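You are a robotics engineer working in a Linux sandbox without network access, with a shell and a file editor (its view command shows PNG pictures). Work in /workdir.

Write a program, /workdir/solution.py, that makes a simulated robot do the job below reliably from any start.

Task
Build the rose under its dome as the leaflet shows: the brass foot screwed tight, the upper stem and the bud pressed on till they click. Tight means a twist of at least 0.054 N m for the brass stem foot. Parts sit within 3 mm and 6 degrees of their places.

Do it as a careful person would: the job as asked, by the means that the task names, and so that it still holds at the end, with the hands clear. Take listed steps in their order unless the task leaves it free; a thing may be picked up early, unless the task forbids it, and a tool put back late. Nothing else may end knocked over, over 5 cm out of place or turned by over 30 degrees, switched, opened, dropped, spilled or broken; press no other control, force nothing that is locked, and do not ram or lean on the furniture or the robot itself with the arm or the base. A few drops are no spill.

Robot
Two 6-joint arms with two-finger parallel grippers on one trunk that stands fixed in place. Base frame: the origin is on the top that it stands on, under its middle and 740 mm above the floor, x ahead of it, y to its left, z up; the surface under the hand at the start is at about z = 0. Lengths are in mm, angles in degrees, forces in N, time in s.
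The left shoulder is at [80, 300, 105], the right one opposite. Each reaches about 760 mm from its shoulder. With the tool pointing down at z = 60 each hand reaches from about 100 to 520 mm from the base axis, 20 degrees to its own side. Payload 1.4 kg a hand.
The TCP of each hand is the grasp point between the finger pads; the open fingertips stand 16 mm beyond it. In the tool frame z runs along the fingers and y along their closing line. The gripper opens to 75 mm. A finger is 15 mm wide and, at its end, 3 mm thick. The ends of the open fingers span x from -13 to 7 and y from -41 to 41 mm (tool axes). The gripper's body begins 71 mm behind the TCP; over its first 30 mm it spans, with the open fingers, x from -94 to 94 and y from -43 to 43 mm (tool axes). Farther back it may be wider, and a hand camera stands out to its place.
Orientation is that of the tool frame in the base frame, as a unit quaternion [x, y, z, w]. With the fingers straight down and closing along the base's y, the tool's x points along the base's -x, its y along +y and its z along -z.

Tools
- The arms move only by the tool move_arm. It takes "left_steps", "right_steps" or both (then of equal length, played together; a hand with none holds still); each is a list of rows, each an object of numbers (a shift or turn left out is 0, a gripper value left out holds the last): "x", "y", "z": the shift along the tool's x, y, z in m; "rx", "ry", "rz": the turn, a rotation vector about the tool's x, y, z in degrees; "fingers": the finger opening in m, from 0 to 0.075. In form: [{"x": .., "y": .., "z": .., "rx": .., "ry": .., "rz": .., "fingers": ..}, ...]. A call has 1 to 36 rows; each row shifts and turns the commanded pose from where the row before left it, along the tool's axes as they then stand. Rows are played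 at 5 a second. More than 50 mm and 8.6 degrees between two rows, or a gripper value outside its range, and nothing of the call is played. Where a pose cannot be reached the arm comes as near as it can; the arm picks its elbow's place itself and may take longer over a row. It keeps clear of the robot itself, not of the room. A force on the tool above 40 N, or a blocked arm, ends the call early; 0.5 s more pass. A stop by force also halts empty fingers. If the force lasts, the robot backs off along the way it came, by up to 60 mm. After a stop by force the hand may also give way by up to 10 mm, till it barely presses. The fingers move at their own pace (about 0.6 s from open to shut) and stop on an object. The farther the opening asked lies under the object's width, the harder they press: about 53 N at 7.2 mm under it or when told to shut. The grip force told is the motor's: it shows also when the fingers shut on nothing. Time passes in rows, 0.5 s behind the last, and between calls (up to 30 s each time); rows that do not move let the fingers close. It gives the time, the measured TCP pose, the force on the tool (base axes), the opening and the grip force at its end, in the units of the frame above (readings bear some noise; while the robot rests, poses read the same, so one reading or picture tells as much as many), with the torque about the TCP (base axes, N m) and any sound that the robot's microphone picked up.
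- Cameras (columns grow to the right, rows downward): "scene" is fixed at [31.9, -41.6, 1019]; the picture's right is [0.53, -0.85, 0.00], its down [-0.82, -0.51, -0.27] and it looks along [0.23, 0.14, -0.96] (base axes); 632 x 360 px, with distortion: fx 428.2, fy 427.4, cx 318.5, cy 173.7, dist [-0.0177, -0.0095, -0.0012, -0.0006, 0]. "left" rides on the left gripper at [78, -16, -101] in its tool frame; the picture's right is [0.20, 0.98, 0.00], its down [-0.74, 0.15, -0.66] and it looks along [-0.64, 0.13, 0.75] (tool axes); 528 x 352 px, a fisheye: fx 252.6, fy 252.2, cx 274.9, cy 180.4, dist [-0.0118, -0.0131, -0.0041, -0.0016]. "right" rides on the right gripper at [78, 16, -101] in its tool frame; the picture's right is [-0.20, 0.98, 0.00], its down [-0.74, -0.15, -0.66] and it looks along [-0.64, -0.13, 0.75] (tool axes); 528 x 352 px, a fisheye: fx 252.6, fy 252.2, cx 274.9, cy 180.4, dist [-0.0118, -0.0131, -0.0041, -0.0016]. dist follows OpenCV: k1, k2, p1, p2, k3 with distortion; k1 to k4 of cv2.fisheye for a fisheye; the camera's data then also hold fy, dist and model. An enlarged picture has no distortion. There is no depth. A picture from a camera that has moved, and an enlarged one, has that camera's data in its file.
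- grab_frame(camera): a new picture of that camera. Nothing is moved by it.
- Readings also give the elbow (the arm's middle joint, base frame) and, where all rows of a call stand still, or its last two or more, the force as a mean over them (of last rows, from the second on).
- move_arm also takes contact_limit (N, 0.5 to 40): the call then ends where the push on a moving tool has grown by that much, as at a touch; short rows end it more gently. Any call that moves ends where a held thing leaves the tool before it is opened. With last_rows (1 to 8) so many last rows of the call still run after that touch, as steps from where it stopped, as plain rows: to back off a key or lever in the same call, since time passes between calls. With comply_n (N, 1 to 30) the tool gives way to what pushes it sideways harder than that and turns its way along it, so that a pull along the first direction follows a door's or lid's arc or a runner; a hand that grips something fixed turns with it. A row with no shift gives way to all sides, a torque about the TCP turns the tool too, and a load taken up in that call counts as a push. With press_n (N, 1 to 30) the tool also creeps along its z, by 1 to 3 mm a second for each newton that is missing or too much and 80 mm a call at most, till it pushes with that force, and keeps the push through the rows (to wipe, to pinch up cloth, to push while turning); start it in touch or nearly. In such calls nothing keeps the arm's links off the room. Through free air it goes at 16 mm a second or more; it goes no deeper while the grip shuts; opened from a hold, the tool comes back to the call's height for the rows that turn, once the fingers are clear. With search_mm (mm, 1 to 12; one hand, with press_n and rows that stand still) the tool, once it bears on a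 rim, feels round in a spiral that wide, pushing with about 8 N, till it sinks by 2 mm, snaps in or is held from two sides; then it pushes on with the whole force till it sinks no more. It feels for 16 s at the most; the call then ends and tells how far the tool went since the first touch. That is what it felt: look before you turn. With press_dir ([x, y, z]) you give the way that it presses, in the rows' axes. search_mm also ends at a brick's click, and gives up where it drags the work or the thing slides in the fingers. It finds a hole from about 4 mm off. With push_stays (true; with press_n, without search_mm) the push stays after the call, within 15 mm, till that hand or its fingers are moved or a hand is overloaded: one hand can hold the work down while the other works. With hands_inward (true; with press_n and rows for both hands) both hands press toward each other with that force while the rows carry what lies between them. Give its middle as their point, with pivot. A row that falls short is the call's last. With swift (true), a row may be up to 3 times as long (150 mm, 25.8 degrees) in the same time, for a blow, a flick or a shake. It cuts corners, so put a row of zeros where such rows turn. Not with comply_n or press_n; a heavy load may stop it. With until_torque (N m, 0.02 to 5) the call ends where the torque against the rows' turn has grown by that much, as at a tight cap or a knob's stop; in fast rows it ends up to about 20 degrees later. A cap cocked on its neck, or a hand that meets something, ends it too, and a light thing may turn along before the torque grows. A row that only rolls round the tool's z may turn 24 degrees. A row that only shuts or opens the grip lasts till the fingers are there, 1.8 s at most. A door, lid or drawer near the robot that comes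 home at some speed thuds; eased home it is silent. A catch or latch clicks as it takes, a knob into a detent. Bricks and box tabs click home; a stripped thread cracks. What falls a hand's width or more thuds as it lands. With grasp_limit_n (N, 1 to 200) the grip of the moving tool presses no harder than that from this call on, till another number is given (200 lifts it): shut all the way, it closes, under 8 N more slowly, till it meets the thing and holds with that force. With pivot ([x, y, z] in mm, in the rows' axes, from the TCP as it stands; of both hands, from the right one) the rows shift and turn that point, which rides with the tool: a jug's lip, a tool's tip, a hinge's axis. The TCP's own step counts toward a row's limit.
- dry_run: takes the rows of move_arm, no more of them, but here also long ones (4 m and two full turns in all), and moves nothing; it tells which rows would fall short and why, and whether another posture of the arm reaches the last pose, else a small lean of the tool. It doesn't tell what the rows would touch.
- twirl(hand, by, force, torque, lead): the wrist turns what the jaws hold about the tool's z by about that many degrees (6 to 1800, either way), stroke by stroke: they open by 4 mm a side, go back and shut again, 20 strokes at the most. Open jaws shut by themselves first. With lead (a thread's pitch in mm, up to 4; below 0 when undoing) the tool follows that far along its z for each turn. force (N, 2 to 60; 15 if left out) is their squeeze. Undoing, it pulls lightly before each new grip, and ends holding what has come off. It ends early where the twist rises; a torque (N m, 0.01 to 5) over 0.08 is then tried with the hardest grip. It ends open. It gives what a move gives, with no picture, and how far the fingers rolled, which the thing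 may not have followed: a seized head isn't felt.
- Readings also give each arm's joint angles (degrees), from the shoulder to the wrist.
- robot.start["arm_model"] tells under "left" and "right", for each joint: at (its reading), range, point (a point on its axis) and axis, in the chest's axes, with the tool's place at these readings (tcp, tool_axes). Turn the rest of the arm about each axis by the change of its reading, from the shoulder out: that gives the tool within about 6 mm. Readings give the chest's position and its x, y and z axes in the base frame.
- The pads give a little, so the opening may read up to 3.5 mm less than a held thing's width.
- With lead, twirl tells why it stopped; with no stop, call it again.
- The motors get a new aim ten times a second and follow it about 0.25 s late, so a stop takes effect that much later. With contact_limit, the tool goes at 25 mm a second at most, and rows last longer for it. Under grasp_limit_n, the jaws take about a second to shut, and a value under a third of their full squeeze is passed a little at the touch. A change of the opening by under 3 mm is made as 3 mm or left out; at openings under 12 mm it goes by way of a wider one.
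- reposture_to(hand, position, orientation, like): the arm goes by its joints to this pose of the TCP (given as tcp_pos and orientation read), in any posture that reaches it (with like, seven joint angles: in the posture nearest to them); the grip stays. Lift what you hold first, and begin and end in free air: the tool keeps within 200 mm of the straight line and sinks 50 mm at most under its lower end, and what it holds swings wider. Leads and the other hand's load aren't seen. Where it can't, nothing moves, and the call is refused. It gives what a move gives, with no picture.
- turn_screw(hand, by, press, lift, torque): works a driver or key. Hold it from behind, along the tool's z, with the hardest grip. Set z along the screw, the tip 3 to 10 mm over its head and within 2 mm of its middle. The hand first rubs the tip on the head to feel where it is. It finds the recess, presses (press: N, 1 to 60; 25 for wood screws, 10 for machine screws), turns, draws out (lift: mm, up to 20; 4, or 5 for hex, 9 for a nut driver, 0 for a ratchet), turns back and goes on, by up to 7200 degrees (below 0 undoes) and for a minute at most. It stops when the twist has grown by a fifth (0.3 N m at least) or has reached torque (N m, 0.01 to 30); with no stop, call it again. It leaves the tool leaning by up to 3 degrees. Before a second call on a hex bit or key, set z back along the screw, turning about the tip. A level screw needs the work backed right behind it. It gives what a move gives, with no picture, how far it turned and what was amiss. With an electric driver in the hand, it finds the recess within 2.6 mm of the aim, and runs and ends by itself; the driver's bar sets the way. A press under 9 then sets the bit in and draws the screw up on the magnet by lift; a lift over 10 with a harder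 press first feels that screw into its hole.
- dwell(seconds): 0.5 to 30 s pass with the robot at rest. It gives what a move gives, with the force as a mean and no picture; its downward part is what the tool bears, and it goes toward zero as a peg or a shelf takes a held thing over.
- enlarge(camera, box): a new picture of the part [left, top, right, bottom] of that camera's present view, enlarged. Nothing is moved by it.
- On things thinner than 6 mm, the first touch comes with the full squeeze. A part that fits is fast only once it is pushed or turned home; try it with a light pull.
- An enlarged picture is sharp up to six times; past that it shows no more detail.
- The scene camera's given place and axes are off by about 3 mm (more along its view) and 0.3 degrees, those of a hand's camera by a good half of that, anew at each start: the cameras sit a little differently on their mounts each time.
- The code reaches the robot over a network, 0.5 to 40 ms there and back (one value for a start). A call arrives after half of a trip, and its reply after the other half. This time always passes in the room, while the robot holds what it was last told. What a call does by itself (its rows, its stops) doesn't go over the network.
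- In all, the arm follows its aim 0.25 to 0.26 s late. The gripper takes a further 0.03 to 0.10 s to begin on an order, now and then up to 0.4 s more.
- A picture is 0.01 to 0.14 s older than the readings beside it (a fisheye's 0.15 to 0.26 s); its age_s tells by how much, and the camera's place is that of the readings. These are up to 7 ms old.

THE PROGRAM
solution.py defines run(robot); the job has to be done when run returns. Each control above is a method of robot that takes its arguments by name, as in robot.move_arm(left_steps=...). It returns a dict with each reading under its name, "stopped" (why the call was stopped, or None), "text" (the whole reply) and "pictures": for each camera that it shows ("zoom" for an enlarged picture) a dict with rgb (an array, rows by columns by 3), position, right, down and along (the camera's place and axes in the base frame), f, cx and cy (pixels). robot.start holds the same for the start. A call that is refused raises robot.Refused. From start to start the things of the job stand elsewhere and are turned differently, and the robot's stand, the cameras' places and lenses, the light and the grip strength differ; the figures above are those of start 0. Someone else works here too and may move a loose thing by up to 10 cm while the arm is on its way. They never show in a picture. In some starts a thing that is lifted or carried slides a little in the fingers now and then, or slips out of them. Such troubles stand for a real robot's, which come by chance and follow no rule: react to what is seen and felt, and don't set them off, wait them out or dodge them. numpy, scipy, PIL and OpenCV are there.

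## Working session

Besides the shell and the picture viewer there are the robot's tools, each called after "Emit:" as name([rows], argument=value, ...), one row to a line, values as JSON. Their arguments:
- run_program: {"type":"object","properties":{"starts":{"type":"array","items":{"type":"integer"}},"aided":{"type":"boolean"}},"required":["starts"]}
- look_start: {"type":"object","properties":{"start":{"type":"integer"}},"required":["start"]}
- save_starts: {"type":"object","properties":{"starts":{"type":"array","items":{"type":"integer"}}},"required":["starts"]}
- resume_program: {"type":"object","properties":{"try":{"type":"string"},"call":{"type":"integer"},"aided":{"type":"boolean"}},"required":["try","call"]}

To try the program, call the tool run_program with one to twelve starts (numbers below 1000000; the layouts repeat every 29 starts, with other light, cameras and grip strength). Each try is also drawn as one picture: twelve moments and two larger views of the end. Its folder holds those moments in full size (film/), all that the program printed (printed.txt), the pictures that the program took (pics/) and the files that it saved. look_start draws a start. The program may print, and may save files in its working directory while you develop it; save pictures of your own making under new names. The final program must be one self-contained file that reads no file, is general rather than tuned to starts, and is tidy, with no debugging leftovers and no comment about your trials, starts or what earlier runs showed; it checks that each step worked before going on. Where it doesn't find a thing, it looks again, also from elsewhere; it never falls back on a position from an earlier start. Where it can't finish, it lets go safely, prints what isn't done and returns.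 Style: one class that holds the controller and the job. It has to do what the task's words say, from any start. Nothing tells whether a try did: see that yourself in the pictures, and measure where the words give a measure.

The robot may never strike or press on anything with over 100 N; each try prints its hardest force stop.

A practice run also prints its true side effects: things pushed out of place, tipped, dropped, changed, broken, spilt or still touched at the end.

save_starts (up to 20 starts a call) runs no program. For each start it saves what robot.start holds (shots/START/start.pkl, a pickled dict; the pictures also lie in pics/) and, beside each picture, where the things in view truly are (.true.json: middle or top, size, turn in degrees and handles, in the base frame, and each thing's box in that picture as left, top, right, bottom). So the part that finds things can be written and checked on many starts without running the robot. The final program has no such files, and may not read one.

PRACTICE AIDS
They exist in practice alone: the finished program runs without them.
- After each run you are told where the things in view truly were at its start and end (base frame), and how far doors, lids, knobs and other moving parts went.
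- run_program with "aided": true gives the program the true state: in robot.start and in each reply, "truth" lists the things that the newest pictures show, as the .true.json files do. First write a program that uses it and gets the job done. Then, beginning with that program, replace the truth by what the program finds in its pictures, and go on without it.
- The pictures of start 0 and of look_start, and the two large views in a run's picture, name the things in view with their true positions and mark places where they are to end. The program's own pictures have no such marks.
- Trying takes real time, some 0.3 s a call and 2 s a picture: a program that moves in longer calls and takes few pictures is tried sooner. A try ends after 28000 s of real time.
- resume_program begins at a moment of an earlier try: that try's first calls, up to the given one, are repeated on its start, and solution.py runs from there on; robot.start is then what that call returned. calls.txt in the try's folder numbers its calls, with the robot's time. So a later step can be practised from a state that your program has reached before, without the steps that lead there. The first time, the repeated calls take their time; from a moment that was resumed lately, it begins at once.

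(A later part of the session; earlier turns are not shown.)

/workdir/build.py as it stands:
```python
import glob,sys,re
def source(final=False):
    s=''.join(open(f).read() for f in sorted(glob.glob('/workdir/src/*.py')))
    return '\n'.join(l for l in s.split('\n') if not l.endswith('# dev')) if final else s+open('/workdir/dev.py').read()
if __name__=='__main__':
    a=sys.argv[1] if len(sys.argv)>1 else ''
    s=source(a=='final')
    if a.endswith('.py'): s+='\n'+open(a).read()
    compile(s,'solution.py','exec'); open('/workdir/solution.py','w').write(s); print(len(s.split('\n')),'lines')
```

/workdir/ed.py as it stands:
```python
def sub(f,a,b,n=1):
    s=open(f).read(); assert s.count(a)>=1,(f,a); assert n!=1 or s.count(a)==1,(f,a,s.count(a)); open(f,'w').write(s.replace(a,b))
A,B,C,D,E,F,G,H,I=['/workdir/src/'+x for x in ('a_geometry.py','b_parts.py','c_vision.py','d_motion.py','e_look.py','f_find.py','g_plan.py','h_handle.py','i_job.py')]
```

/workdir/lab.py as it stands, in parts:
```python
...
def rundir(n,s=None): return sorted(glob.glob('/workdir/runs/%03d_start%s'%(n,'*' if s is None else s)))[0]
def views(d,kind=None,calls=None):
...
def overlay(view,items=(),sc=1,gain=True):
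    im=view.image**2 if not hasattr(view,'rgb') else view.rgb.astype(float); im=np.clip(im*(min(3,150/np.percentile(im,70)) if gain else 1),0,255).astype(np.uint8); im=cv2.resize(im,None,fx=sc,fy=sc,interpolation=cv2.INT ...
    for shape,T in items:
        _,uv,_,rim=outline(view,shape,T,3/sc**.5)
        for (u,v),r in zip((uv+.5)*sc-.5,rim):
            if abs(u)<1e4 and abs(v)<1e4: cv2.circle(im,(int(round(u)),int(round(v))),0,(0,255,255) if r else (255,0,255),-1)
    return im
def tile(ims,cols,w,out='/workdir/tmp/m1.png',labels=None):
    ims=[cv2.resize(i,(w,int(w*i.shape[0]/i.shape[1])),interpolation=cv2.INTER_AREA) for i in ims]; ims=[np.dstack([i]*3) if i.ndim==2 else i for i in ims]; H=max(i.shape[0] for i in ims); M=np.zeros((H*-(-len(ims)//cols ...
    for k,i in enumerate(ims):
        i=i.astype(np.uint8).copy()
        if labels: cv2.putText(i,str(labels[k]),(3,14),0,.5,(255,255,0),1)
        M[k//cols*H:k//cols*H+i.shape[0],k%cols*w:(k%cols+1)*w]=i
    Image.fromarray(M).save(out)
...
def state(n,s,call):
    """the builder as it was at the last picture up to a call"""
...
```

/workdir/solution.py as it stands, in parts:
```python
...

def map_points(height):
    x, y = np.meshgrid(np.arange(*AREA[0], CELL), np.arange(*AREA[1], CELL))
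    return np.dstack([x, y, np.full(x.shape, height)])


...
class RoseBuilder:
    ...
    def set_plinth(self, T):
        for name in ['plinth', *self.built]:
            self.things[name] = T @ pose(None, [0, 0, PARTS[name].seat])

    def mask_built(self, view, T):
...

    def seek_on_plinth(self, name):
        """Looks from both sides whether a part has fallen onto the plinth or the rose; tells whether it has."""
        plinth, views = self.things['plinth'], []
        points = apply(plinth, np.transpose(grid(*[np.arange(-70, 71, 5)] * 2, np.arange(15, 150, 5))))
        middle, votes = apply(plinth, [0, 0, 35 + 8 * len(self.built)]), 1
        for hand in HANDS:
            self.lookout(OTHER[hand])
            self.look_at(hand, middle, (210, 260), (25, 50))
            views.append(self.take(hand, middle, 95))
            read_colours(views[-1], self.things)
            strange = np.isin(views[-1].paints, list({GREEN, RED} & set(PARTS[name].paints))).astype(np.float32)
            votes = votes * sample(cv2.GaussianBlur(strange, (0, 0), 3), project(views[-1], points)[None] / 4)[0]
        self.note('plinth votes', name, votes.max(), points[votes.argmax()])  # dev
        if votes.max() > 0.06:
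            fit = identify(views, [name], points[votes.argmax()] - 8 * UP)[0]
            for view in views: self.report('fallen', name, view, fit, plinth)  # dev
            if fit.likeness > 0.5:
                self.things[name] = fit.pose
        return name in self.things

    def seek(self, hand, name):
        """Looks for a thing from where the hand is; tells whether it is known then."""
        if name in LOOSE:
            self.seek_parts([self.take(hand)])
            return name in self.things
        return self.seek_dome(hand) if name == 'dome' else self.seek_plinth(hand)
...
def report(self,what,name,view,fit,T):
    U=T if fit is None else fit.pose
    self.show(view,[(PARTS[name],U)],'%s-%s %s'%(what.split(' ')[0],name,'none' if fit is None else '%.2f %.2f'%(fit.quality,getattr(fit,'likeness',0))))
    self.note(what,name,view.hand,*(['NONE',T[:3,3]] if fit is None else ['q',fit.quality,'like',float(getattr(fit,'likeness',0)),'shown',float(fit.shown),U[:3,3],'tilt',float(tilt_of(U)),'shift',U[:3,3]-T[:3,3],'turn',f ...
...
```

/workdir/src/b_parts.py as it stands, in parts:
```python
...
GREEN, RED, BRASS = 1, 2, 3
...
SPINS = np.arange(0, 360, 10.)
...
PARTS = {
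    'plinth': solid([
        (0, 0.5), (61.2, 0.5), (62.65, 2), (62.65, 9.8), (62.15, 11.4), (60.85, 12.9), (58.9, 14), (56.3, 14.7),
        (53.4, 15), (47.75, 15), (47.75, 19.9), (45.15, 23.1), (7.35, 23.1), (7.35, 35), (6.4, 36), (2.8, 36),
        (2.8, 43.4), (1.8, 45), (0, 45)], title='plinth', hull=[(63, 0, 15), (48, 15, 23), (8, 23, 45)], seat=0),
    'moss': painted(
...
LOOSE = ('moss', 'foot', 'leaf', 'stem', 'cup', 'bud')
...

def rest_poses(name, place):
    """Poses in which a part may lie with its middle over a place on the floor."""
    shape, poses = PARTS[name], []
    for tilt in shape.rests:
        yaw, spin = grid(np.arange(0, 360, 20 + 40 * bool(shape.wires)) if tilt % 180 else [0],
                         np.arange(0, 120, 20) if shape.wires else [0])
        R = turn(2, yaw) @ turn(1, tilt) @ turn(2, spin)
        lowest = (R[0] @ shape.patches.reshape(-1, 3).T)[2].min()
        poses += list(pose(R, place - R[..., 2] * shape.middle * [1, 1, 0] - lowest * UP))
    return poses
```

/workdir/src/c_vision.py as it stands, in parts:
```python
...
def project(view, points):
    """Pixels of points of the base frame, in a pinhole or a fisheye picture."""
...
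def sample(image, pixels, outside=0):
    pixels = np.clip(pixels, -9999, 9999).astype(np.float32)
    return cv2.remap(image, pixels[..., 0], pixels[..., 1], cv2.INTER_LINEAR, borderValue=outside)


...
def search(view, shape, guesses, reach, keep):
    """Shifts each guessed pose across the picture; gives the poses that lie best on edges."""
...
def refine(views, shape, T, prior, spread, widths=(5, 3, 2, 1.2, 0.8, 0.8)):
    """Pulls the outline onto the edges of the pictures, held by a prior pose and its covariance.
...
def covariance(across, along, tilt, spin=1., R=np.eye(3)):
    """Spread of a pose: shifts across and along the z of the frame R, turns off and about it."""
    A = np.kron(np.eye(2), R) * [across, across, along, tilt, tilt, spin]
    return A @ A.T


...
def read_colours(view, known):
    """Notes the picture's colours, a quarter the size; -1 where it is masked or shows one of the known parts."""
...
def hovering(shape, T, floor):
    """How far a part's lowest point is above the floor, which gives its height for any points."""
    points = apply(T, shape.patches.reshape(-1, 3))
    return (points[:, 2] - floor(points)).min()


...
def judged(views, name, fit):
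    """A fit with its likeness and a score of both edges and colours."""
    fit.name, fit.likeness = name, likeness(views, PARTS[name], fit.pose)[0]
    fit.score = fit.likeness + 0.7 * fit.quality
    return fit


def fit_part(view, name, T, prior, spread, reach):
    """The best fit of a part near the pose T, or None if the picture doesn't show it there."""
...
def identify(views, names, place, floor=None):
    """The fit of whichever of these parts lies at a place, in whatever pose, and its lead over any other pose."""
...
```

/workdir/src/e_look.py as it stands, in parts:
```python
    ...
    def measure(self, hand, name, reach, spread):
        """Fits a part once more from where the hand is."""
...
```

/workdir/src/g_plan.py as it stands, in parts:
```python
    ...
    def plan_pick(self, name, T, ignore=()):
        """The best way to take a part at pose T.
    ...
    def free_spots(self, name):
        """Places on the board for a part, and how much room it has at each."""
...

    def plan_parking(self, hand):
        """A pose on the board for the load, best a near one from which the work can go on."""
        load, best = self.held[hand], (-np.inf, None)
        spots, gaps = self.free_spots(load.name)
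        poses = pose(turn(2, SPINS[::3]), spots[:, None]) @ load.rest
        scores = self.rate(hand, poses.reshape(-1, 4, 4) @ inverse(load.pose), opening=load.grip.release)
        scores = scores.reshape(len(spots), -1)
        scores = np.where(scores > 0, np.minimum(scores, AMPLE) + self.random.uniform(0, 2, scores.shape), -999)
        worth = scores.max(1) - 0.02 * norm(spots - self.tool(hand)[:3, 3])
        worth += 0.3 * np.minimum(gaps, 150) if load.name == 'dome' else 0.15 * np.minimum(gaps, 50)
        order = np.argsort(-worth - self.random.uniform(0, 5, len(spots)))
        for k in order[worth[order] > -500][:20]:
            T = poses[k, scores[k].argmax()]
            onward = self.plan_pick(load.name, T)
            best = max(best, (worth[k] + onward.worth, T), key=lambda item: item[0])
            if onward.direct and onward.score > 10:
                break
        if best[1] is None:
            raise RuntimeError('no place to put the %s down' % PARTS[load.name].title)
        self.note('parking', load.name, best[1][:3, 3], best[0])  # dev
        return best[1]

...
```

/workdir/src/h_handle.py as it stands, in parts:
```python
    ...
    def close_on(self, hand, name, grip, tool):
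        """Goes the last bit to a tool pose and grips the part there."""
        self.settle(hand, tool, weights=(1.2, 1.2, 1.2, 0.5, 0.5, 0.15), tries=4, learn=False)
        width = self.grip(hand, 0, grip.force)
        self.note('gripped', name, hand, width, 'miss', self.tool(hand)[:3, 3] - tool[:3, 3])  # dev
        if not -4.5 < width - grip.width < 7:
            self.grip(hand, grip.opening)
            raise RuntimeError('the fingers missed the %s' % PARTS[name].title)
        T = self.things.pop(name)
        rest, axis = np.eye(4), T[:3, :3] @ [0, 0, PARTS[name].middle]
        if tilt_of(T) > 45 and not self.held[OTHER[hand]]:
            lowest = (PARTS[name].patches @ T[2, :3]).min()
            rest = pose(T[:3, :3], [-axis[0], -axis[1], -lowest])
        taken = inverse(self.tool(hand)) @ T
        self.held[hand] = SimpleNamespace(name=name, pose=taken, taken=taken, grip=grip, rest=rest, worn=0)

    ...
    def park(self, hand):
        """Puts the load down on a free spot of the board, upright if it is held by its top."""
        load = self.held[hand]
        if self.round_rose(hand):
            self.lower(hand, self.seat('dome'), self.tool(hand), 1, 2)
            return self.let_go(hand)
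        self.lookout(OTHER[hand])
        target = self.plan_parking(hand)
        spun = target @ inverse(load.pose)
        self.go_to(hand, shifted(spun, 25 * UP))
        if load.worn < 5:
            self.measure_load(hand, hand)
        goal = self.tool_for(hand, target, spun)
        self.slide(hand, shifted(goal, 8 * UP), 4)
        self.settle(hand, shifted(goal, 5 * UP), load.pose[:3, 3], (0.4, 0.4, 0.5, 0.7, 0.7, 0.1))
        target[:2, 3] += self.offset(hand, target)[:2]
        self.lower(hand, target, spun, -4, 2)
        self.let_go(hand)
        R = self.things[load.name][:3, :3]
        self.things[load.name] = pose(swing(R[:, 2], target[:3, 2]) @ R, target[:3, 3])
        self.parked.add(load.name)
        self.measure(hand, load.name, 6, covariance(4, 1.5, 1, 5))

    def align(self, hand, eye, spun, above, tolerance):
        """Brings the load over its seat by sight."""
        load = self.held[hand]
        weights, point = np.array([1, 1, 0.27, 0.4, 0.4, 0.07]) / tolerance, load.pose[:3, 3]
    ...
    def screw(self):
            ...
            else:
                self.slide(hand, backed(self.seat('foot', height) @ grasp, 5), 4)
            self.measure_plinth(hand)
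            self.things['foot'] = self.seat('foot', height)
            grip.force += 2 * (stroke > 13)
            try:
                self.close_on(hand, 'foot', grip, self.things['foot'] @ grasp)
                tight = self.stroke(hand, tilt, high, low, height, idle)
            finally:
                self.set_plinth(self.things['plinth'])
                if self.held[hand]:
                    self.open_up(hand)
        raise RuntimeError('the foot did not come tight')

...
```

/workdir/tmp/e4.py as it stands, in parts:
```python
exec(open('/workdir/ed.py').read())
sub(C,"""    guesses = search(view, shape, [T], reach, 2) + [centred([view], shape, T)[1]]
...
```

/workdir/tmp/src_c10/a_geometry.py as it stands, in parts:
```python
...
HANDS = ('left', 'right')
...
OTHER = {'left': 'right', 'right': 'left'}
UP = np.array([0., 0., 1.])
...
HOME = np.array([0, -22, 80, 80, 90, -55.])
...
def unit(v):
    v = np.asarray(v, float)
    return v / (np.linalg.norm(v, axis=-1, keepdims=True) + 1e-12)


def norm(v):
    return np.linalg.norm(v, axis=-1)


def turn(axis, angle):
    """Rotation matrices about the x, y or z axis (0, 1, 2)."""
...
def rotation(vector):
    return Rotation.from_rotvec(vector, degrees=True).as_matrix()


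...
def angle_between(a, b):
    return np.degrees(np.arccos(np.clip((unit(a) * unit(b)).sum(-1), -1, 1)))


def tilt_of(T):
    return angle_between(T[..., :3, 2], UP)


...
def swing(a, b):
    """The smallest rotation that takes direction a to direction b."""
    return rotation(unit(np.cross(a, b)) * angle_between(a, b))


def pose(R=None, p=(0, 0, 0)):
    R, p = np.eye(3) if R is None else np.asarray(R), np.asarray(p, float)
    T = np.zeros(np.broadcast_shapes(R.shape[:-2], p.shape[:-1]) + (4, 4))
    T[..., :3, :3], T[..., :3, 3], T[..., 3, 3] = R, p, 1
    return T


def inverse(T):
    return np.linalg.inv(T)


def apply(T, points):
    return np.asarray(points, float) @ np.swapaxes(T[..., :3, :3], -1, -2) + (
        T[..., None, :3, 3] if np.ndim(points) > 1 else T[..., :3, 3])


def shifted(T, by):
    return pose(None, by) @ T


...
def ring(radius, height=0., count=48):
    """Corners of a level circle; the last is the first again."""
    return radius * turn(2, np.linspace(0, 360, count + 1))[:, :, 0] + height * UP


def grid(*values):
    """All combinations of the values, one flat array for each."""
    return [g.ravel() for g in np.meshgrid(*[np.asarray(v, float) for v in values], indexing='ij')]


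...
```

```bash
cd /workdir && cat > tmp/e1.py <<'EOF'
exec(open('/workdir/ed.py').read())
sub(B,'''def rest_poses(name, place):
    """Poses in which a part may lie with its middle over a place on the floor."""
    shape, poses = PARTS[name], []
    for tilt in shape.rests:
        yaw, spin = grid(np.arange(0, 360, 20 + 40 * bool(shape.wires)) if tilt % 180 else [0],
                         np.arange(0, 120, 20) if shape.wires else [0])
        R = turn(2, yaw) @ turn(1, tilt) @ turn(2, spin)
        lowest = (R[0] @ shape.patches.reshape(-1, 3).T)[2].min()
        poses += list(pose(R, place - R[..., 2] * shape.middle * [1, 1, 0] - lowest * UP))
    return poses''','''def grounded(name, R):
    """The pose of a part that is turned by R and touches the floor, with its middle over the origin."""
    shape = PARTS[name]
    return pose(R, -np.r_[R[:2, 2] * shape.middle, (shape.patches @ R[2]).min()])


def rest_poses(name, place):
    """Poses in which a part may lie with its middle over a place on the floor."""
    shape, poses = PARTS[name], []
    for tilt in shape.rests:
        yaw, spin = grid(np.arange(0, 360, 20 + 40 * bool(shape.wires)) if tilt % 180 else [0],
                         np.arange(0, 120, 20) if shape.wires else [0])
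        poses += [shifted(grounded(name, R), place) for R in turn(2, yaw) @ turn(1, tilt) @ turn(2, spin)]
    return poses''')
sub(H,'''        rest, axis = np.eye(4), T[:3, :3] @ [0, 0, PARTS[name].middle]
        if tilt_of(T) > 45 and not self.held[OTHER[hand]]:
            lowest = (PARTS[name].patches @ T[2, :3]).min()
            rest = pose(T[:3, :3], [-axis[0], -axis[1], -lowest])
''','''        rest = grounded(name, T[:3, :3]) if tilt_of(T) > 45 and not self.held[OTHER[hand]] else np.eye(4)
''')
sub(G,'''    def plan_parking(self, hand):
        """A pose on the board for the load, best a near one from which the work can go on."""
        load, best = self.held[hand], (-np.inf, None)
        spots, gaps = self.free_spots(load.name)
        poses = pose(turn(2, SPINS[::3]), spots[:, None]) @ load.rest
''','''    def plan_parking(self, hand, lean=0):
        """A pose on the board for the load, best a near one from which the work can go on.

        Where the hand has no room for that, the load leans by as little as will do."""
        load, best = self.held[hand], (-np.inf, None)
        spots, gaps = self.free_spots(load.name)
        upward = unit(np.cross((load.rest @ inverse(load.pose))[:3, 2], -UP))
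        rest = grounded(load.name, rotation(lean * upward) @ load.rest[:3, :3]) if lean else load.rest
        poses = pose(turn(2, SPINS[::3]), spots[:, None]) @ rest
''')
sub(G,'''        if best[1] is None:
            raise RuntimeError('no place''','''        if best[1] is None and lean < 70 and load.name in LOOSE:
            return self.plan_parking(hand, lean + 12)
        if best[1] is None:
            raise RuntimeError('no place''')
sub(H,'''        R = self.things[load.name][:3, :3]
        self.things[load.name] = pose(swing(R[:, 2], target[:3, 2]) @ R, target[:3, 3])
        self.parked.add(load.name)
        self.measure(hand, load.name, 6, covariance(4, 1.5, 1, 5))
''','''        self.parked.add(load.name)
        R = self.things.pop(load.name)[:3, :3]
        if angle_between(target[2, :3], load.rest[2, :3]) < 1:
            self.things[load.name] = pose(swing(R[:, 2], target[:3, 2]) @ R, target[:3, 3])
            self.measure(hand, load.name, 6, covariance(4, 1.5, 1, 5))
''')
EOF
python tmp/e1.py && cat > tmp/t1.py <<'EOF'
exec(open('/workdir/lab.py').read())
b=state(52,96,260); print(b.held['left'].name, b.held['left'].pose.round(2))
import time; t=time.time(); T=b.plan_parking('left'); print(T.round(2), tilt_of(T), time.time()-t)
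EOF
python tmp/t1.py
```

```text
moss [[-0.22  0.63 -0.74  6.37]
 [ 0.94  0.33  0.01  0.76]
 [ 0.25 -0.7  -0.67 17.46]
 [ 0.    0.    0.    1.  ]]
[[   0.86   -0.48    0.16  339.05]
 [   0.5     0.85   -0.13 -193.19]
 [  -0.07    0.2     0.98   14.63]
 [   0.      0.      0.      1.  ]] 12.00000000052295 0.37770724296569824
```

```bash
cd /workdir && cat > tmp/t2.py <<'EOF'
exec(open('/workdir/lab.py').read())
d=rundir(52,121); ends=[993,1111,1220,1361,1489,1615,1751,1877,2002,2150]
allv=views(d,'zoom',set(c for e in ends for c in range(e-22,e+1)))
ims=[];S=[]
for e in ends:
    vs=[v for v in allv if e-22<=v.call<=e]
    last=vs[-1]; first=[v for v in vs if v.hand=='left' and v.call<e]
    # the plinth view of the left hand: nearest camera to the plinth
    P=last.things['plinth'][:3,3]; first=min(first,key=lambda v:norm(v.pose[:3,3]-P))
    S.append((first,last))
    for v in (first,last): ims.append(overlay(v,[(PARTS['leaf'],v.things['leaf']),(PARTS['stem'],pose(None,[316.9,-56.2,44.8]))]))
pickle.dump(S,open('/workdir/tmp/fall.pk','wb'))
tile(ims[:12],4,400)
EOF
python tmp/t2.py
```

```text
(no output)
```

View /workdir/tmp/m1.png

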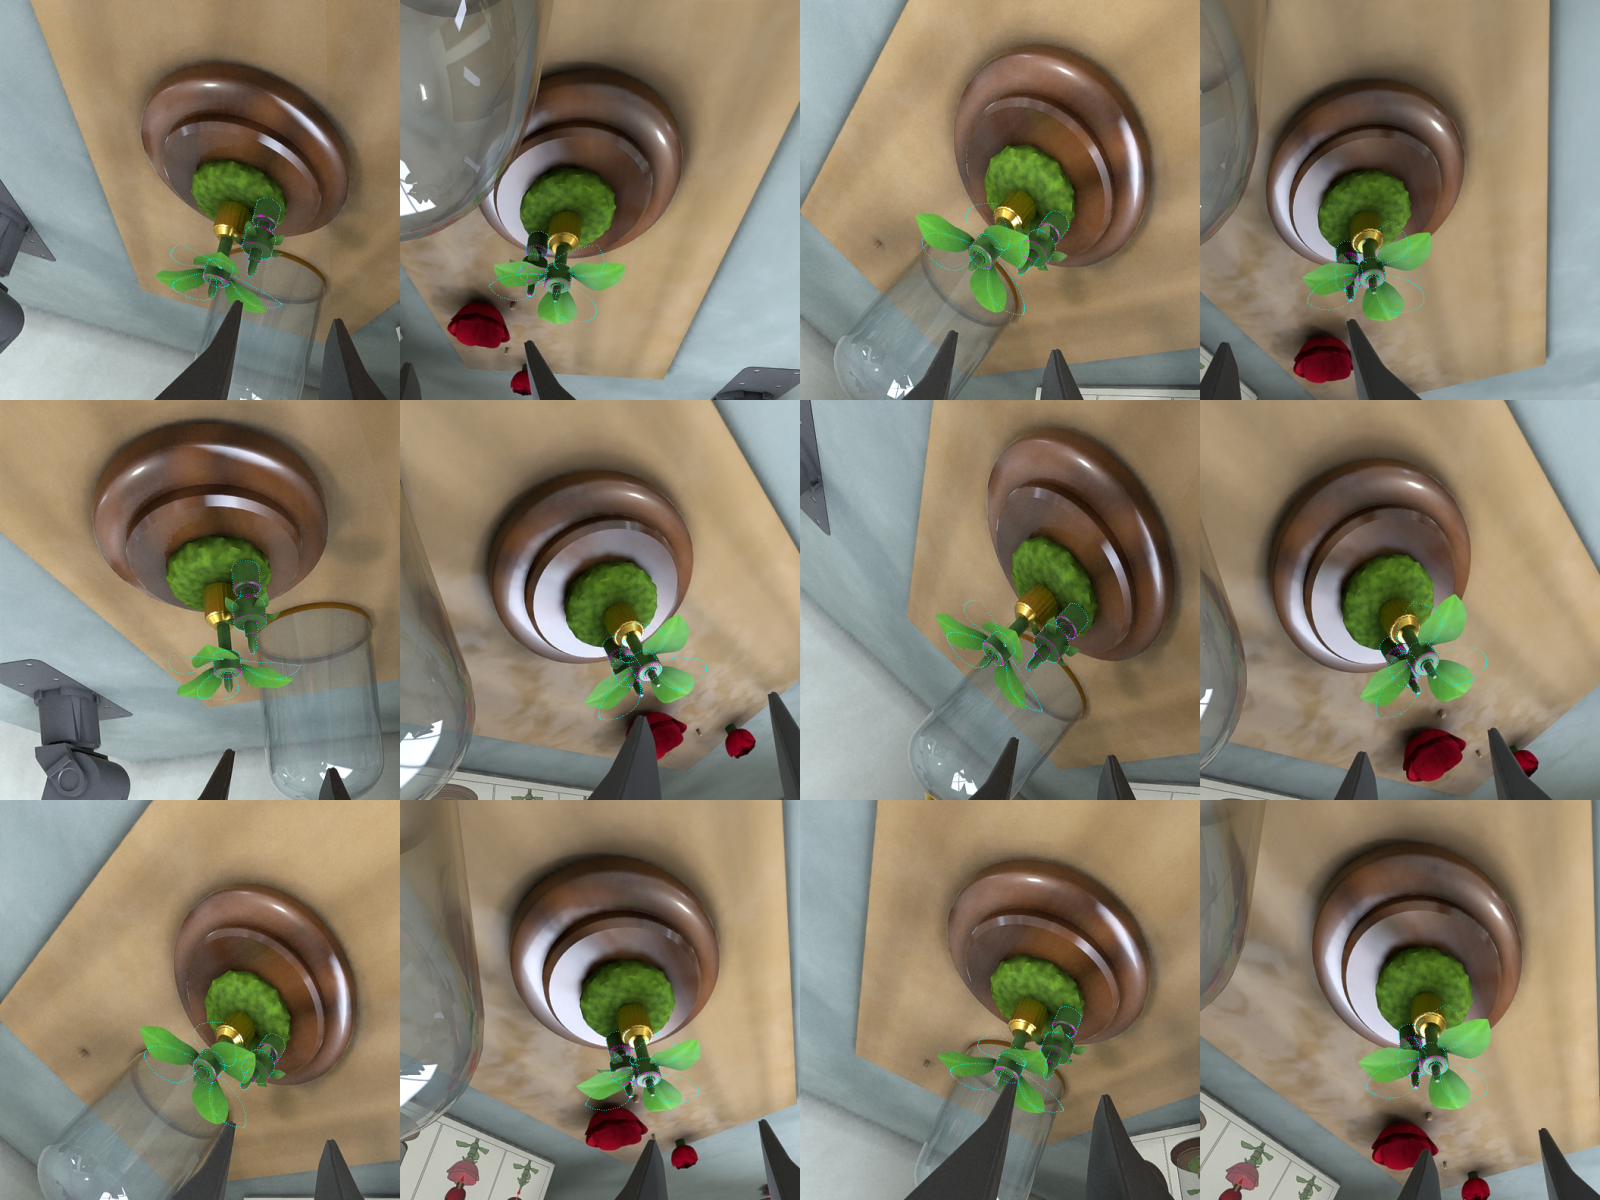

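```bash
cd /workdir && cat > tmp/t3.py <<'EOF'
exec(open('/workdir/lab.py').read())
S=pickle.load(open('/workdir/tmp/fall.pk','rb'))
def resting_near(views,name,places,reach):
    shape,fits=PARTS[name],[]
    for view,place in product(views,places):
        for T in search(view,shape,rest_poses(name,place),reach,2):
            ray=apply(T,shape.middle*UP)-view.pose[:3,3]
            T=shifted(T,-ray*hovering(shape,T,lambda p:place[2])/ray[2])
            fits.append(judged(views,name,refine(views,shape,T,T,covariance(3,2,4))))
    return sorted(fits,key=lambda f:-f.quality)
for vs in S:
    t=time.time()
    th=dict(vs[1].things); P=th['plinth']
    for v in vs:
        read_colours(v,{k:T for k,T in th.items() if k!='leaf'})
    f=fit_part(vs[0],'leaf',th['leaf'],th['leaf'],covariance(2,2,2,8),6)
    if f: th['leaf']=f.pose
    points = apply(P, np.transpose(grid(*[np.arange(-70, 71, 5)] * 2, np.arange(15, 150, 5)))); votes=1
    for v in vs:
        read_colours(v,th)
        strange=(v.paints==GREEN).astype(np.float32)
        votes = votes * sample(cv2.GaussianBlur(strange, (0, 0), 3), project(v, points)[None] / 4)[0]
    fit = identify(vs, ['stem'], points[votes.argmax()] - 8 * UP)[0]
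    print('leaf',f and round(f.quality,2),'votes %.2f'%votes.max(),points[votes.argmax()],'fit %.2f %.2f'%(fit.quality,fit.likeness),fit.pose[:3,3],round(tilt_of(fit.pose)))
    fs=resting_near(vs,'stem',apply(P,ring(22,35,5)[1:]),20)
    for fit in fs[:3]: print('     %.2f %.2f'%(fit.quality,fit.likeness),fit.pose[:3,3],round(tilt_of(fit.pose)),round(time.time()-t,1))
EOF
python tmp/t3.py
```

```text
leaf 0.58 votes 0.00 [ 335.02 -110.94   44.46] fit 0.39 0.25 [303.63 -89.36  54.99] 114
     0.58 0.25 [316.91 -56.3   44.9 ] 1 3.6
     0.58 0.25 [316.92 -56.3   44.9 ] 1 3.6
     0.39 0.04 [298.56 -81.19  42.91] 2 3.6
leaf 0.68 votes 0.00 [ 230.03 -140.92   24.39] fit 0.03 0.00 [ 231.99 -138.95   15.08] 0
     0.53 0.10 [316.94 -56.85  44.54] 0 3.2
     0.53 0.10 [316.94 -56.85  44.56] 0 3.2
     0.39 0.00 [319.94 -50.51  51.68] 87 3.2
leaf 0.63 votes 0.00 [310.    -1.   104.56] fit 0.29 0.15 [314.06  10.51  86.67] 23
     0.54 0.23 [316.92 -56.95  44.76] 1 3.8
     0.54 0.23 [316.92 -57.    44.73] 1 3.8
     0.39 0.02 [292.49 -61.77  52.28] 86 3.8
leaf 0.6 votes 0.00 [ 230.03 -140.92   24.39] fit 0.10 0.00 [ 227.39 -142.41   18.77] 1
     0.59 0.24 [317.   -56.14  44.64] 0 3.1
     0.59 0.24 [317.   -56.14  44.64] 0 3.1
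     0.41 0.00 [297.28 -85.    63.02] 113 3.1
leaf 0.67 votes 0.01 [305.   -16.   109.54] fit 0.38 0.13 [299.11 -28.47  90.63] 33
     0.54 0.12 [316.53 -56.41  44.57] 0 3.7
     0.54 0.12 [316.54 -56.41  44.58] 0 3.7
     0.39 0.06 [318.18 -47.61  53.23] 88 3.7
leaf 0.63 votes 0.01 [320.01 -45.97  74.52] fit 0.50 0.17 [314.99 -51.48  49.  ] 3
     0.53 0.19 [316.62 -55.99  44.44] 1 3.6
     0.53 0.19 [316.62 -56.    44.45] 1 3.6
     0.40 0.00 [303.6  -59.67  44.66] 2 3.6
leaf 0.66 votes 0.00 [330.02 -60.95  54.5 ] fit 0.38 0.20 [331.29 -63.95  56.05] 87
     0.47 0.07 [316.69 -56.    45.05] 1 3.7
     0.46 0.07 [316.7  -56.02  45.05] 1 3.7
     0.36 0.00 [305.5  -53.47  61.87] 111 3.7
leaf 0.64 votes 0.01 [320.01 -50.97  74.51] fit 0.56 0.17 [315.05 -52.67  49.17] 3
     0.55 0.17 [315.98 -56.5   44.78] 1 3.8
     0.54 0.17 [315.99 -56.51  44.77] 1 3.8
     0.36 0.00 [306.71 -53.45  43.85] 4 3.8
leaf 0.67 votes 0.01 [320.01 -45.97  74.52] fit 0.47 0.13 [314.21 -52.59  48.72] 2
     0.51 0.15 [316.56 -56.68  44.52] 0 3.7
     0.51 0.15 [316.55 -56.63  44.54] 0 3.7
     0.41 0.00 [300.73 -72.79  45.65] 3 3.7
leaf 0.68 votes 0.00 [284.99  -1.02 124.55] fit 0.35 0.18 [262.95  14.19 130.45] 87
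     0.50 0.09 [316.62 -56.29  44.59] 0 3.8
     0.49 0.09 [316.61 -56.27  44.58] 0 3.8
     0.39 0.08 [316.89 -56.03  45.65] 5 3.8
```

```bash
cd /workdir && cat > tmp/t4.py <<'EOF'
exec(open('/workdir/lab.py').read())
b=state(52,121,993); b.ceiling=0; P=b.things['plinth']
for h in HANDS: b.read[h]=HOME.copy()
T=pose(None,[316.9,-56.2,44.8])
def show(name,T,**k):
    b.things[name]=T; p=b.plan_pick(name,T,**k); print(name,(T[:3,3]-P[:3,3]).round(),round(tilt_of(T)),'->',p.hand,p.tilt,round(p.score,1),p.direct)
show('stem',T); show('stem',T,ignore=['leaf'])
for a in (0,90,180,270):
    for r,z in ((20,35),(38,23),(56,15)):
        for y in (0,90):
            T=shifted(grounded('stem',turn(2,a+y)@turn(1,86)),apply(P,r*turn(2,a)[:,0]+z*UP)); show('stem',T)
EOF
python tmp/t4.py
```

```text
stem [17. 15. 35.] 0 -> right 24 -16.3 False
stem [17. 15. 35.] 0 -> right 12 29.7 True
stem [-2. -0. 42.] 86 -> right 80 -5.5 False
stem [ 20. -22.  42.] 86 -> left -75 -17.1 False
stem [16. -0. 30.] 86 -> right 90 -3.4 False
stem [ 38. -22.  30.] 86 -> left 310 -5.4 False
stem [34. -0. 22.] 86 -> right 90 26.5 False
stem [ 56. -22.  22.] 86 -> right 80 -4.4 False
stem [-0. -2. 42.] 86 -> right 80 -5.4 False
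stem [22. 20. 42.] 86 -> right -95 -4.2 False
stem [-0. 16. 30.] 86 -> left 300 -1.4 False
stem [22. 38. 30.] 86 -> left -105 -0.1 False
stem [-0. 34. 22.] 86 -> right 90 26.4 False
stem [22. 56. 22.] 86 -> left -85 23.2 True
stem [ 2. -0. 42.] 86 -> left 80 -5.5 False
stem [-20.  22.  42.] 86 -> right -95 -4.2 False
stem [-16.  -0.  30.] 86 -> right 50 13.8 False
stem [-38.  22.  30.] 86 -> right -105 -0.2 False
stem [-34.  -0.  22.] 86 -> left 80 16.1 False
stem [-56.  22.  22.] 86 -> right -85 24.9 True
stem [-0.  2. 42.] 86 -> right -85 -6.3 False
stem [-22. -20.  42.] 86 -> left -135 -0.0 False
stem [ -0. -16.  30.] 86 -> right 300 -8.5 False
stem [-22. -38.  30.] 86 -> left -125 -6.2 False
stem [ -0. -34.  22.] 86 -> right 280 -11.0 False
stem [-22. -56.  22.] 86 -> left 240 -2.2 False
```

```bash
cd /workdir && cat > tmp/e2.py <<'EOF'
exec(open('/workdir/ed.py').read())
sub(C,'''def map_points(height):''','''def resting_near(views, name, places, reach):
    """The fit of a part that rests near one of these places and on its level, found by edges alone."""
    shape, fits = PARTS[name], []
    for view, place in product(views, places):
        for T in search(view, shape, rest_poses(name, place), reach, 2):
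            ray = apply(T, shape.middle * UP) - view.pose[:3, 3]
            T = shifted(T, -ray * hovering(shape, T, lambda points: place[2]) / ray[2])
            fits.append(judged(views, name, refine(views, shape, T, T, covariance(3, 2, 4))))
    return max(fits, key=lambda fit: fit.quality)


def map_points(height):''')
sub(F,'''    def seek_on_plinth(self, name):
        """Looks from both sides whether a part has fallen onto the plinth or the rose; tells whether it has."""
''','''    def seek_on_plinth(self, name, by_edges=False):
        """Looks from both sides whether a part has fallen onto the plinth or the rose; tells whether it has.

        On the moss a part may show by its edges only."""
''')
sub(F,'''            if fit.likeness > 0.5:
                self.things[name] = fit.pose
        return name in self.things
''','''            if fit.likeness > 0.5:
                self.things[name] = fit.pose
        if by_edges and name not in self.things:
            fit = resting_near(views, name, apply(plinth, np.r_[ring(20, 35, 5)[1:], ring(42, 21, 9)[1:]]), 18)
            for view in views: self.report('edges', name, view, fit, plinth)  # dev
            if fit.quality > 0.45:
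                self.things[name] = fit.pose
        return name in self.things
''')
sub(F,'''        finally:
            self.ceiling = ceiling
        raise RuntimeError('the %s was not found' % PARTS[name].title)
''','''        finally:
            self.ceiling = ceiling
        if not (name in LOOSE and self.seek_on_plinth(name, by_edges=True)):
            raise RuntimeError('the %s was not found' % PARTS[name].title)
''')
sub(E,'''        for name in ['plinth', *self.built]:
            self.things[name] = T @ pose(None, [0, 0, PARTS[name].seat])
''','''        self.things['plinth'] = T
        for name in self.built:
            R = self.things.get(name, T)[:3, :3]
            self.things[name] = pose(swing(R[:, 2], T[:3, 2]) @ R, apply(T, PARTS[name].seat * UP))
''')
EOF
python tmp/e2.py && grep -n "things\['foot'\]\|things\[name\]" src/h_handle.py | head -20; python build.py && python -c "
import ast;ast.parse(open('solution.py').read())" && cp -r src tmp/src_c11
```

```text
7:        self.go_to(hand, backed(self.things[name] @ grasp, standoffs[0]))
10:                self.slide(hand, backed(self.things[name] @ grasp, standoff), 5)
12:        self.settle(hand, backed(self.things[name] @ grasp, 5), weights=(1.2, 1.2, 0.8, 0.5, 0.5, 0.15))
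13:        self.close_on(hand, name, grip, self.things[name] @ grasp)
194:        self.things[name] = self.seat(name, np.clip(T[2, 3], 0, 4)) @ pose(swing(T[:3, 2], UP) @ T[:3, :3])
196:        return inverse(self.seat(name)) @ self.things[name]
199:        T, (height, tilt) = inverse(self.seat(name)) @ self.things[name], SEATED[name]
271:            self.things['foot'] = self.seat('foot', height)
274:                self.close_on(hand, 'foot', grip, self.things['foot'] @ grasp)
2304 lines
```

Emit:
run_program(starts=[125,126,127,129,130,15])

```text
start 125: the program ran to its end; ended at 1843 s after 885 calls; force stops 0; side effects: none; picture: runs/053_start125/film.png
truly, at the start (base frame, mm): round plinth middle [310.0, 50.0, 32.0], turned -90.0 degrees; moss ring middle [269.0, 157.0, 15.0], turned -178.0 degrees; leaf trio middle [240.0, 292.0, 16.0], turned -165.0 degrees; petal cup middle [416.0, 207.0, 23.0], turned 75.0 degrees; clear dome middle [412.0, -85.0, 100.0], turned -90.0 degrees; brass stem foot middle [292.0, -71.0, 16.0], turned 132.0 degrees; upper stem middle [234.0, -138.0, 17.0], turned -164.0 degrees; inner bud middle [334.0, 282.0, 29.0], turned -89.0 degrees; rose dome board middle [340.0, 50.0, 9.0], turned -90.0 degrees; rose dome leaflet middle [607.0, 55.0, 133.0], turned -91.0 degrees; kraft stock box middle [688.0, 404.0, 23.0], turned -88.0 degrees; kraft stock box middle [688.0, 496.0, 23.0], turned -94.0 degrees; kraft stock box middle [688.0, 588.0, 23.0], turned -87.0 degrees
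truly, at the end (base frame, mm): round plinth middle [309.0, 51.0, 32.0], turned -90.0 degrees; moss ring middle [309.0, 50.0, 38.0], turned -73.0 degrees; leaf trio middle [307.0, 58.0, 88.0], turned 108.0 degrees; petal cup middle [308.0, 51.0, 133.0], turned 44.0 degrees; clear dome middle [309.0, 50.0, 115.0], turned -112.0 degrees; brass stem foot middle [309.0, 51.0, 73.0], turned 104.0 degrees; upper stem middle [309.0, 51.0, 114.0], turned 173.0 degrees; inner bud middle [309.0, 51.0, 147.0], turned -139.0 degrees; rose dome board middle [340.0, 50.0, 9.0], turned -90.0 degrees
885  1843 END ['moss', 'foot', 'leaf', 'stem', 'cup', 'bud', 'dome']

start 126: the program ran to its end; ended at 2064 s after 983 calls; force stops 0; side effects: none; picture: runs/053_start126/film.png
truly, at the start (base frame, mm): round plinth middle [295.0, 51.0, 32.0], turned -88.0 degrees; moss ring middle [266.0, 206.0, 15.0], turned 152.0 degrees; leaf trio middle [387.0, 440.0, 7.0], turned 70.0 degrees; petal cup middle [384.0, 166.0, 23.0], turned -171.0 degrees; clear dome middle [401.0, -81.0, 100.0], turned -88.0 degrees; brass stem foot middle [308.0, -72.0, 16.0], turned -141.0 degrees; upper stem middle [240.0, -197.0, 18.0], turned 165.0 degrees; inner bud middle [290.0, 387.0, 20.0], turned -93.0 degrees; rose dome board middle [325.0, 52.0, 9.0], turned -88.0 degrees; kraft stock box middle [688.0, 404.0, 23.0], turned -88.0 degrees; rose dome leaflet middle [594.0, 14.0, 133.0], turned -91.0 degrees; kraft stock box middle [688.0, 496.0, 23.0], turned -94.0 degrees; kraft stock box middle [688.0, 588.0, 23.0], turned -87.0 degrees
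truly, at the end (base frame, mm): round plinth middle [295.0, 51.0, 32.0], turned -92.0 degrees; moss ring middle [294.0, 50.0, 38.0], turned -54.0 degrees; leaf trio middle [303.0, 53.0, 88.0], turned 17.0 degrees; petal cup middle [295.0, 50.0, 133.0], turned 158.0 degrees; clear dome middle [295.0, 51.0, 115.0], turned -93.0 degrees; brass stem foot middle [295.0, 51.0, 73.0], turned 127.0 degrees; upper stem middle [295.0, 51.0, 114.0], turned 115.0 degrees; inner bud middle [295.0, 51.0, 147.0], turned -162.0 degrees; rose dome board middle [325.0, 52.0, 9.0], turned -88.0 degrees
 94   234 TROUBLE the dome has been moved
983  2064 END ['moss', 'foot', 'leaf', 'stem', 'cup', 'bud', 'dome']

start 127: the program ran to its end; ended at 1911 s after 899 calls; force stops 0; side effects: none; picture: runs/053_start127/film.png
truly, at the start (base frame, mm): round plinth middle [394.0, 18.0, 32.0], turned -101.0 degrees; moss ring middle [278.0, 149.0, 15.0], turned -97.0 degrees; leaf trio middle [383.0, 233.0, 16.0], turned -7.0 degrees; petal cup middle [369.0, 154.0, 23.0], turned -5.0 degrees; clear dome middle [391.0, -138.0, 100.0], turned -97.0 degrees; brass stem foot middle [278.0, 16.0, 16.0], turned -127.0 degrees; upper stem middle [192.0, -128.0, 18.0], turned -25.0 degrees; inner bud middle [473.0, 179.0, 29.0], turned 63.0 degrees; kraft stock box middle [688.0, 354.0, 23.0], turned -88.0 degrees; rose dome board middle [336.0, 5.0, 9.0], turned -97.0 degrees; kraft stock box middle [688.0, 446.0, 23.0], turned -94.0 degrees; rose dome leaflet middle [620.0, 0.0, 133.0], turned -90.0 degrees
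truly, at the end (base frame, mm): round plinth middle [394.0, 19.0, 32.0], turned -102.0 degrees; moss ring middle [394.0, 19.0, 38.0], turned -84.0 degrees; leaf trio middle [402.0, 21.0, 88.0], turned 22.0 degrees; petal cup middle [394.0, 18.0, 133.0], turned -14.0 degrees; clear dome middle [393.0, 18.0, 115.0], turned -87.0 degrees; brass stem foot middle [394.0, 19.0, 73.0], turned 29.0 degrees; upper stem middle [394.0, 19.0, 114.0], turned 169.0 degrees; inner bud middle [394.0, 19.0, 147.0], turned 43.0 degrees
899  1911 END ['moss', 'foot', 'leaf', 'stem', 'cup', 'bud', 'dome']

start 129: the program ran to its end; ended at 2675 s after 1260 calls; force stops 0; side effects: none; picture: runs/053_start129/film.png
truly, at the start (base frame, mm): round plinth middle [319.0, -140.0, 32.0], turned -97.0 degrees; moss ring middle [264.0, -1.0, 15.0], turned -93.0 degrees; leaf trio middle [356.0, 182.0, 9.0], turned -87.0 degrees; petal cup middle [401.0, -23.0, 23.0], turned 81.0 degrees; clear dome middle [399.0, -273.0, 100.0], turned -80.0 degrees; brass stem foot middle [314.0, -254.0, 16.0], turned -90.0 degrees; upper stem middle [221.0, -175.0, 18.0], turned 107.0 degrees; inner bud middle [405.0, 91.0, 29.0], turned -93.0 degrees; rose dome board middle [331.0, -140.0, 9.0], turned -93.0 degrees; kraft stock box middle [688.0, 296.0, 23.0], turned -94.0 degrees; kraft stock box middle [688.0, 204.0, 23.0], turned -88.0 degrees; kraft stock box middle [688.0, 388.0, 23.0], turned -87.0 degrees; rose dome leaflet middle [626.0, -135.0, 133.0], turned -90.0 degrees; wreath board middle [475.0, 395.0, -250.0], turned -90.0 degrees
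truly, at the end (base frame, mm): round plinth middle [321.0, -141.0, 32.0], turned -97.0 degrees; moss ring middle [321.0, -141.0, 38.0], turned -93.0 degrees; leaf trio middle [329.0, -143.0, 88.0], turned -12.0 degrees; petal cup middle [321.0, -141.0, 133.0], turned 90.0 degrees; clear dome middle [323.0, -141.0, 115.0], turned -59.0 degrees; brass stem foot middle [321.0, -141.0, 73.0], turned 98.0 degrees; upper stem middle [321.0, -141.0, 114.0], turned -45.0 degrees; inner bud middle [321.0, -141.0, 147.0], turned -112.0 degrees; rose dome board middle [332.0, -141.0, 9.0], turned -93.0 degrees
580  1253 TROUBLE the leaf trio has slipped out of the fingers
616  1334 TROUBLE the fingers missed the leaf trio
632  1370 TROUBLE the leaf trio has slipped out of the fingers
680  1477 TROUBLE the fingers missed the leaf trio
748  1640 TROUBLE the fingers missed the leaf trio
770  1683 TROUBLE the leaf trio has slipped out of the fingers
1260  2675 END ['moss', 'foot', 'leaf', 'stem', 'cup', 'bud', 'dome']

start 130: the program ran to its end; ended at 2096 s after 995 calls; force stops 0; side effects: none; picture: runs/053_start130/film.png
truly, at the start (base frame, mm): round plinth middle [260.0, 50.0, 32.0], turned -90.0 degrees; moss ring middle [215.0, 185.0, 15.0], turned -90.0 degrees; leaf trio middle [271.0, 288.0, 16.0], turned 64.0 degrees; petal cup middle [290.0, 167.0, 23.0], turned 83.0 degrees; clear dome middle [362.0, -85.0, 100.0], turned -90.0 degrees; brass stem foot middle [286.0, -95.0, 16.0], turned 126.0 degrees; upper stem middle [274.0, -175.0, 17.0], turned 112.0 degrees; inner bud middle [357.0, 348.0, 29.0], turned -149.0 degrees; kraft stock box middle [638.0, 404.0, 23.0], turned -88.0 degrees; rose dome board middle [290.0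, 50.0, 9.0], turned -90.0 degrees; rose dome leaflet middle [571.0, 51.0, 133.0], turned -91.0 degrees; kraft stock box middle [638.0, 588.0, 23.0], turned -87.0 degrees
truly, at the end (base frame, mm): round plinth middle [260.0, 51.0, 32.0], turned -97.0 degrees; moss ring middle [260.0, 51.0, 38.0], turned 148.0 degrees; leaf trio middle [268.0, 53.0, 88.0], turned 20.0 degrees; petal cup middle [260.0, 51.0, 133.0], turned 58.0 degrees; clear dome middle [261.0, 51.0, 115.0], turned -95.0 degrees; brass stem foot middle [260.0, 51.0, 73.0], turned 5.0 degrees; upper stem middle [260.0, 51.0, 114.0], turned 130.0 degrees; inner bud middle [260.0, 51.0, 147.0], turned 150.0 degrees; rose dome board middle [290.0, 50.0, 9.0], turned -90.0 degrees
871  1850 TROUBLE the dome has slipped out of the fingers
995  2096 END ['moss', 'foot', 'leaf', 'stem', 'cup', 'bud', 'dome']

start 15: the program ran to its end; ended at 2191 s after 1057 calls; force stops 0; side effects: none; picture: runs/053_start15/film.png
truly, at the start (base frame, mm): round plinth middle [276.0, -45.0, 32.0], turned -87.0 degrees; moss ring middle [261.0, -184.0, 15.0], turned -74.0 degrees; leaf trio middle [278.0, 232.0, 16.0], turned -104.0 degrees; petal cup middle [371.0, 80.0, 23.0], turned 32.0 degrees; clear dome middle [386.0, -174.0, 100.0], turned -87.0 degrees; brass stem foot middle [367.0, -87.0, 16.0], turned -29.0 degrees; upper stem middle [419.0, -257.0, 17.0], turned -136.0 degrees; inner bud middle [401.0, 159.0, 29.0], turned -136.0 degrees; rose dome board middle [306.0, -43.0, 9.0], turned -87.0 degrees; kraft stock box middle [688.0, 304.0, 23.0], turned -88.0 degrees; kraft stock box middle [688.0, 396.0, 23.0], turned -94.0 degrees; rose dome leaflet middle [591.0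, -16.0, 133.0], turned -91.0 degrees; kraft stock box middle [688.0, 488.0, 23.0], turned -87.0 degrees
truly, at the end (base frame, mm): round plinth middle [276.0, -46.0, 32.0], turned -88.0 degrees; moss ring middle [276.0, -46.0, 38.0], turned -122.0 degrees; leaf trio middle [272.0, -52.0, 88.0], turned -127.0 degrees; petal cup middle [277.0, -45.0, 133.0], turned 58.0 degrees; clear dome middle [277.0, -46.0, 115.0], turned -16.0 degrees; brass stem foot middle [276.0, -46.0, 73.0], turned -40.0 degrees; upper stem middle [276.0, -46.0, 114.0], turned 157.0 degrees; inner bud middle [276.0, -46.0, 147.0], turned -137.0 degrees; rose dome board middle [306.0, -43.0, 9.0], turned -87.0 degrees
1057  2191 END ['moss', 'foot', 'leaf', 'stem', 'cup', 'bud', 'dome']
```

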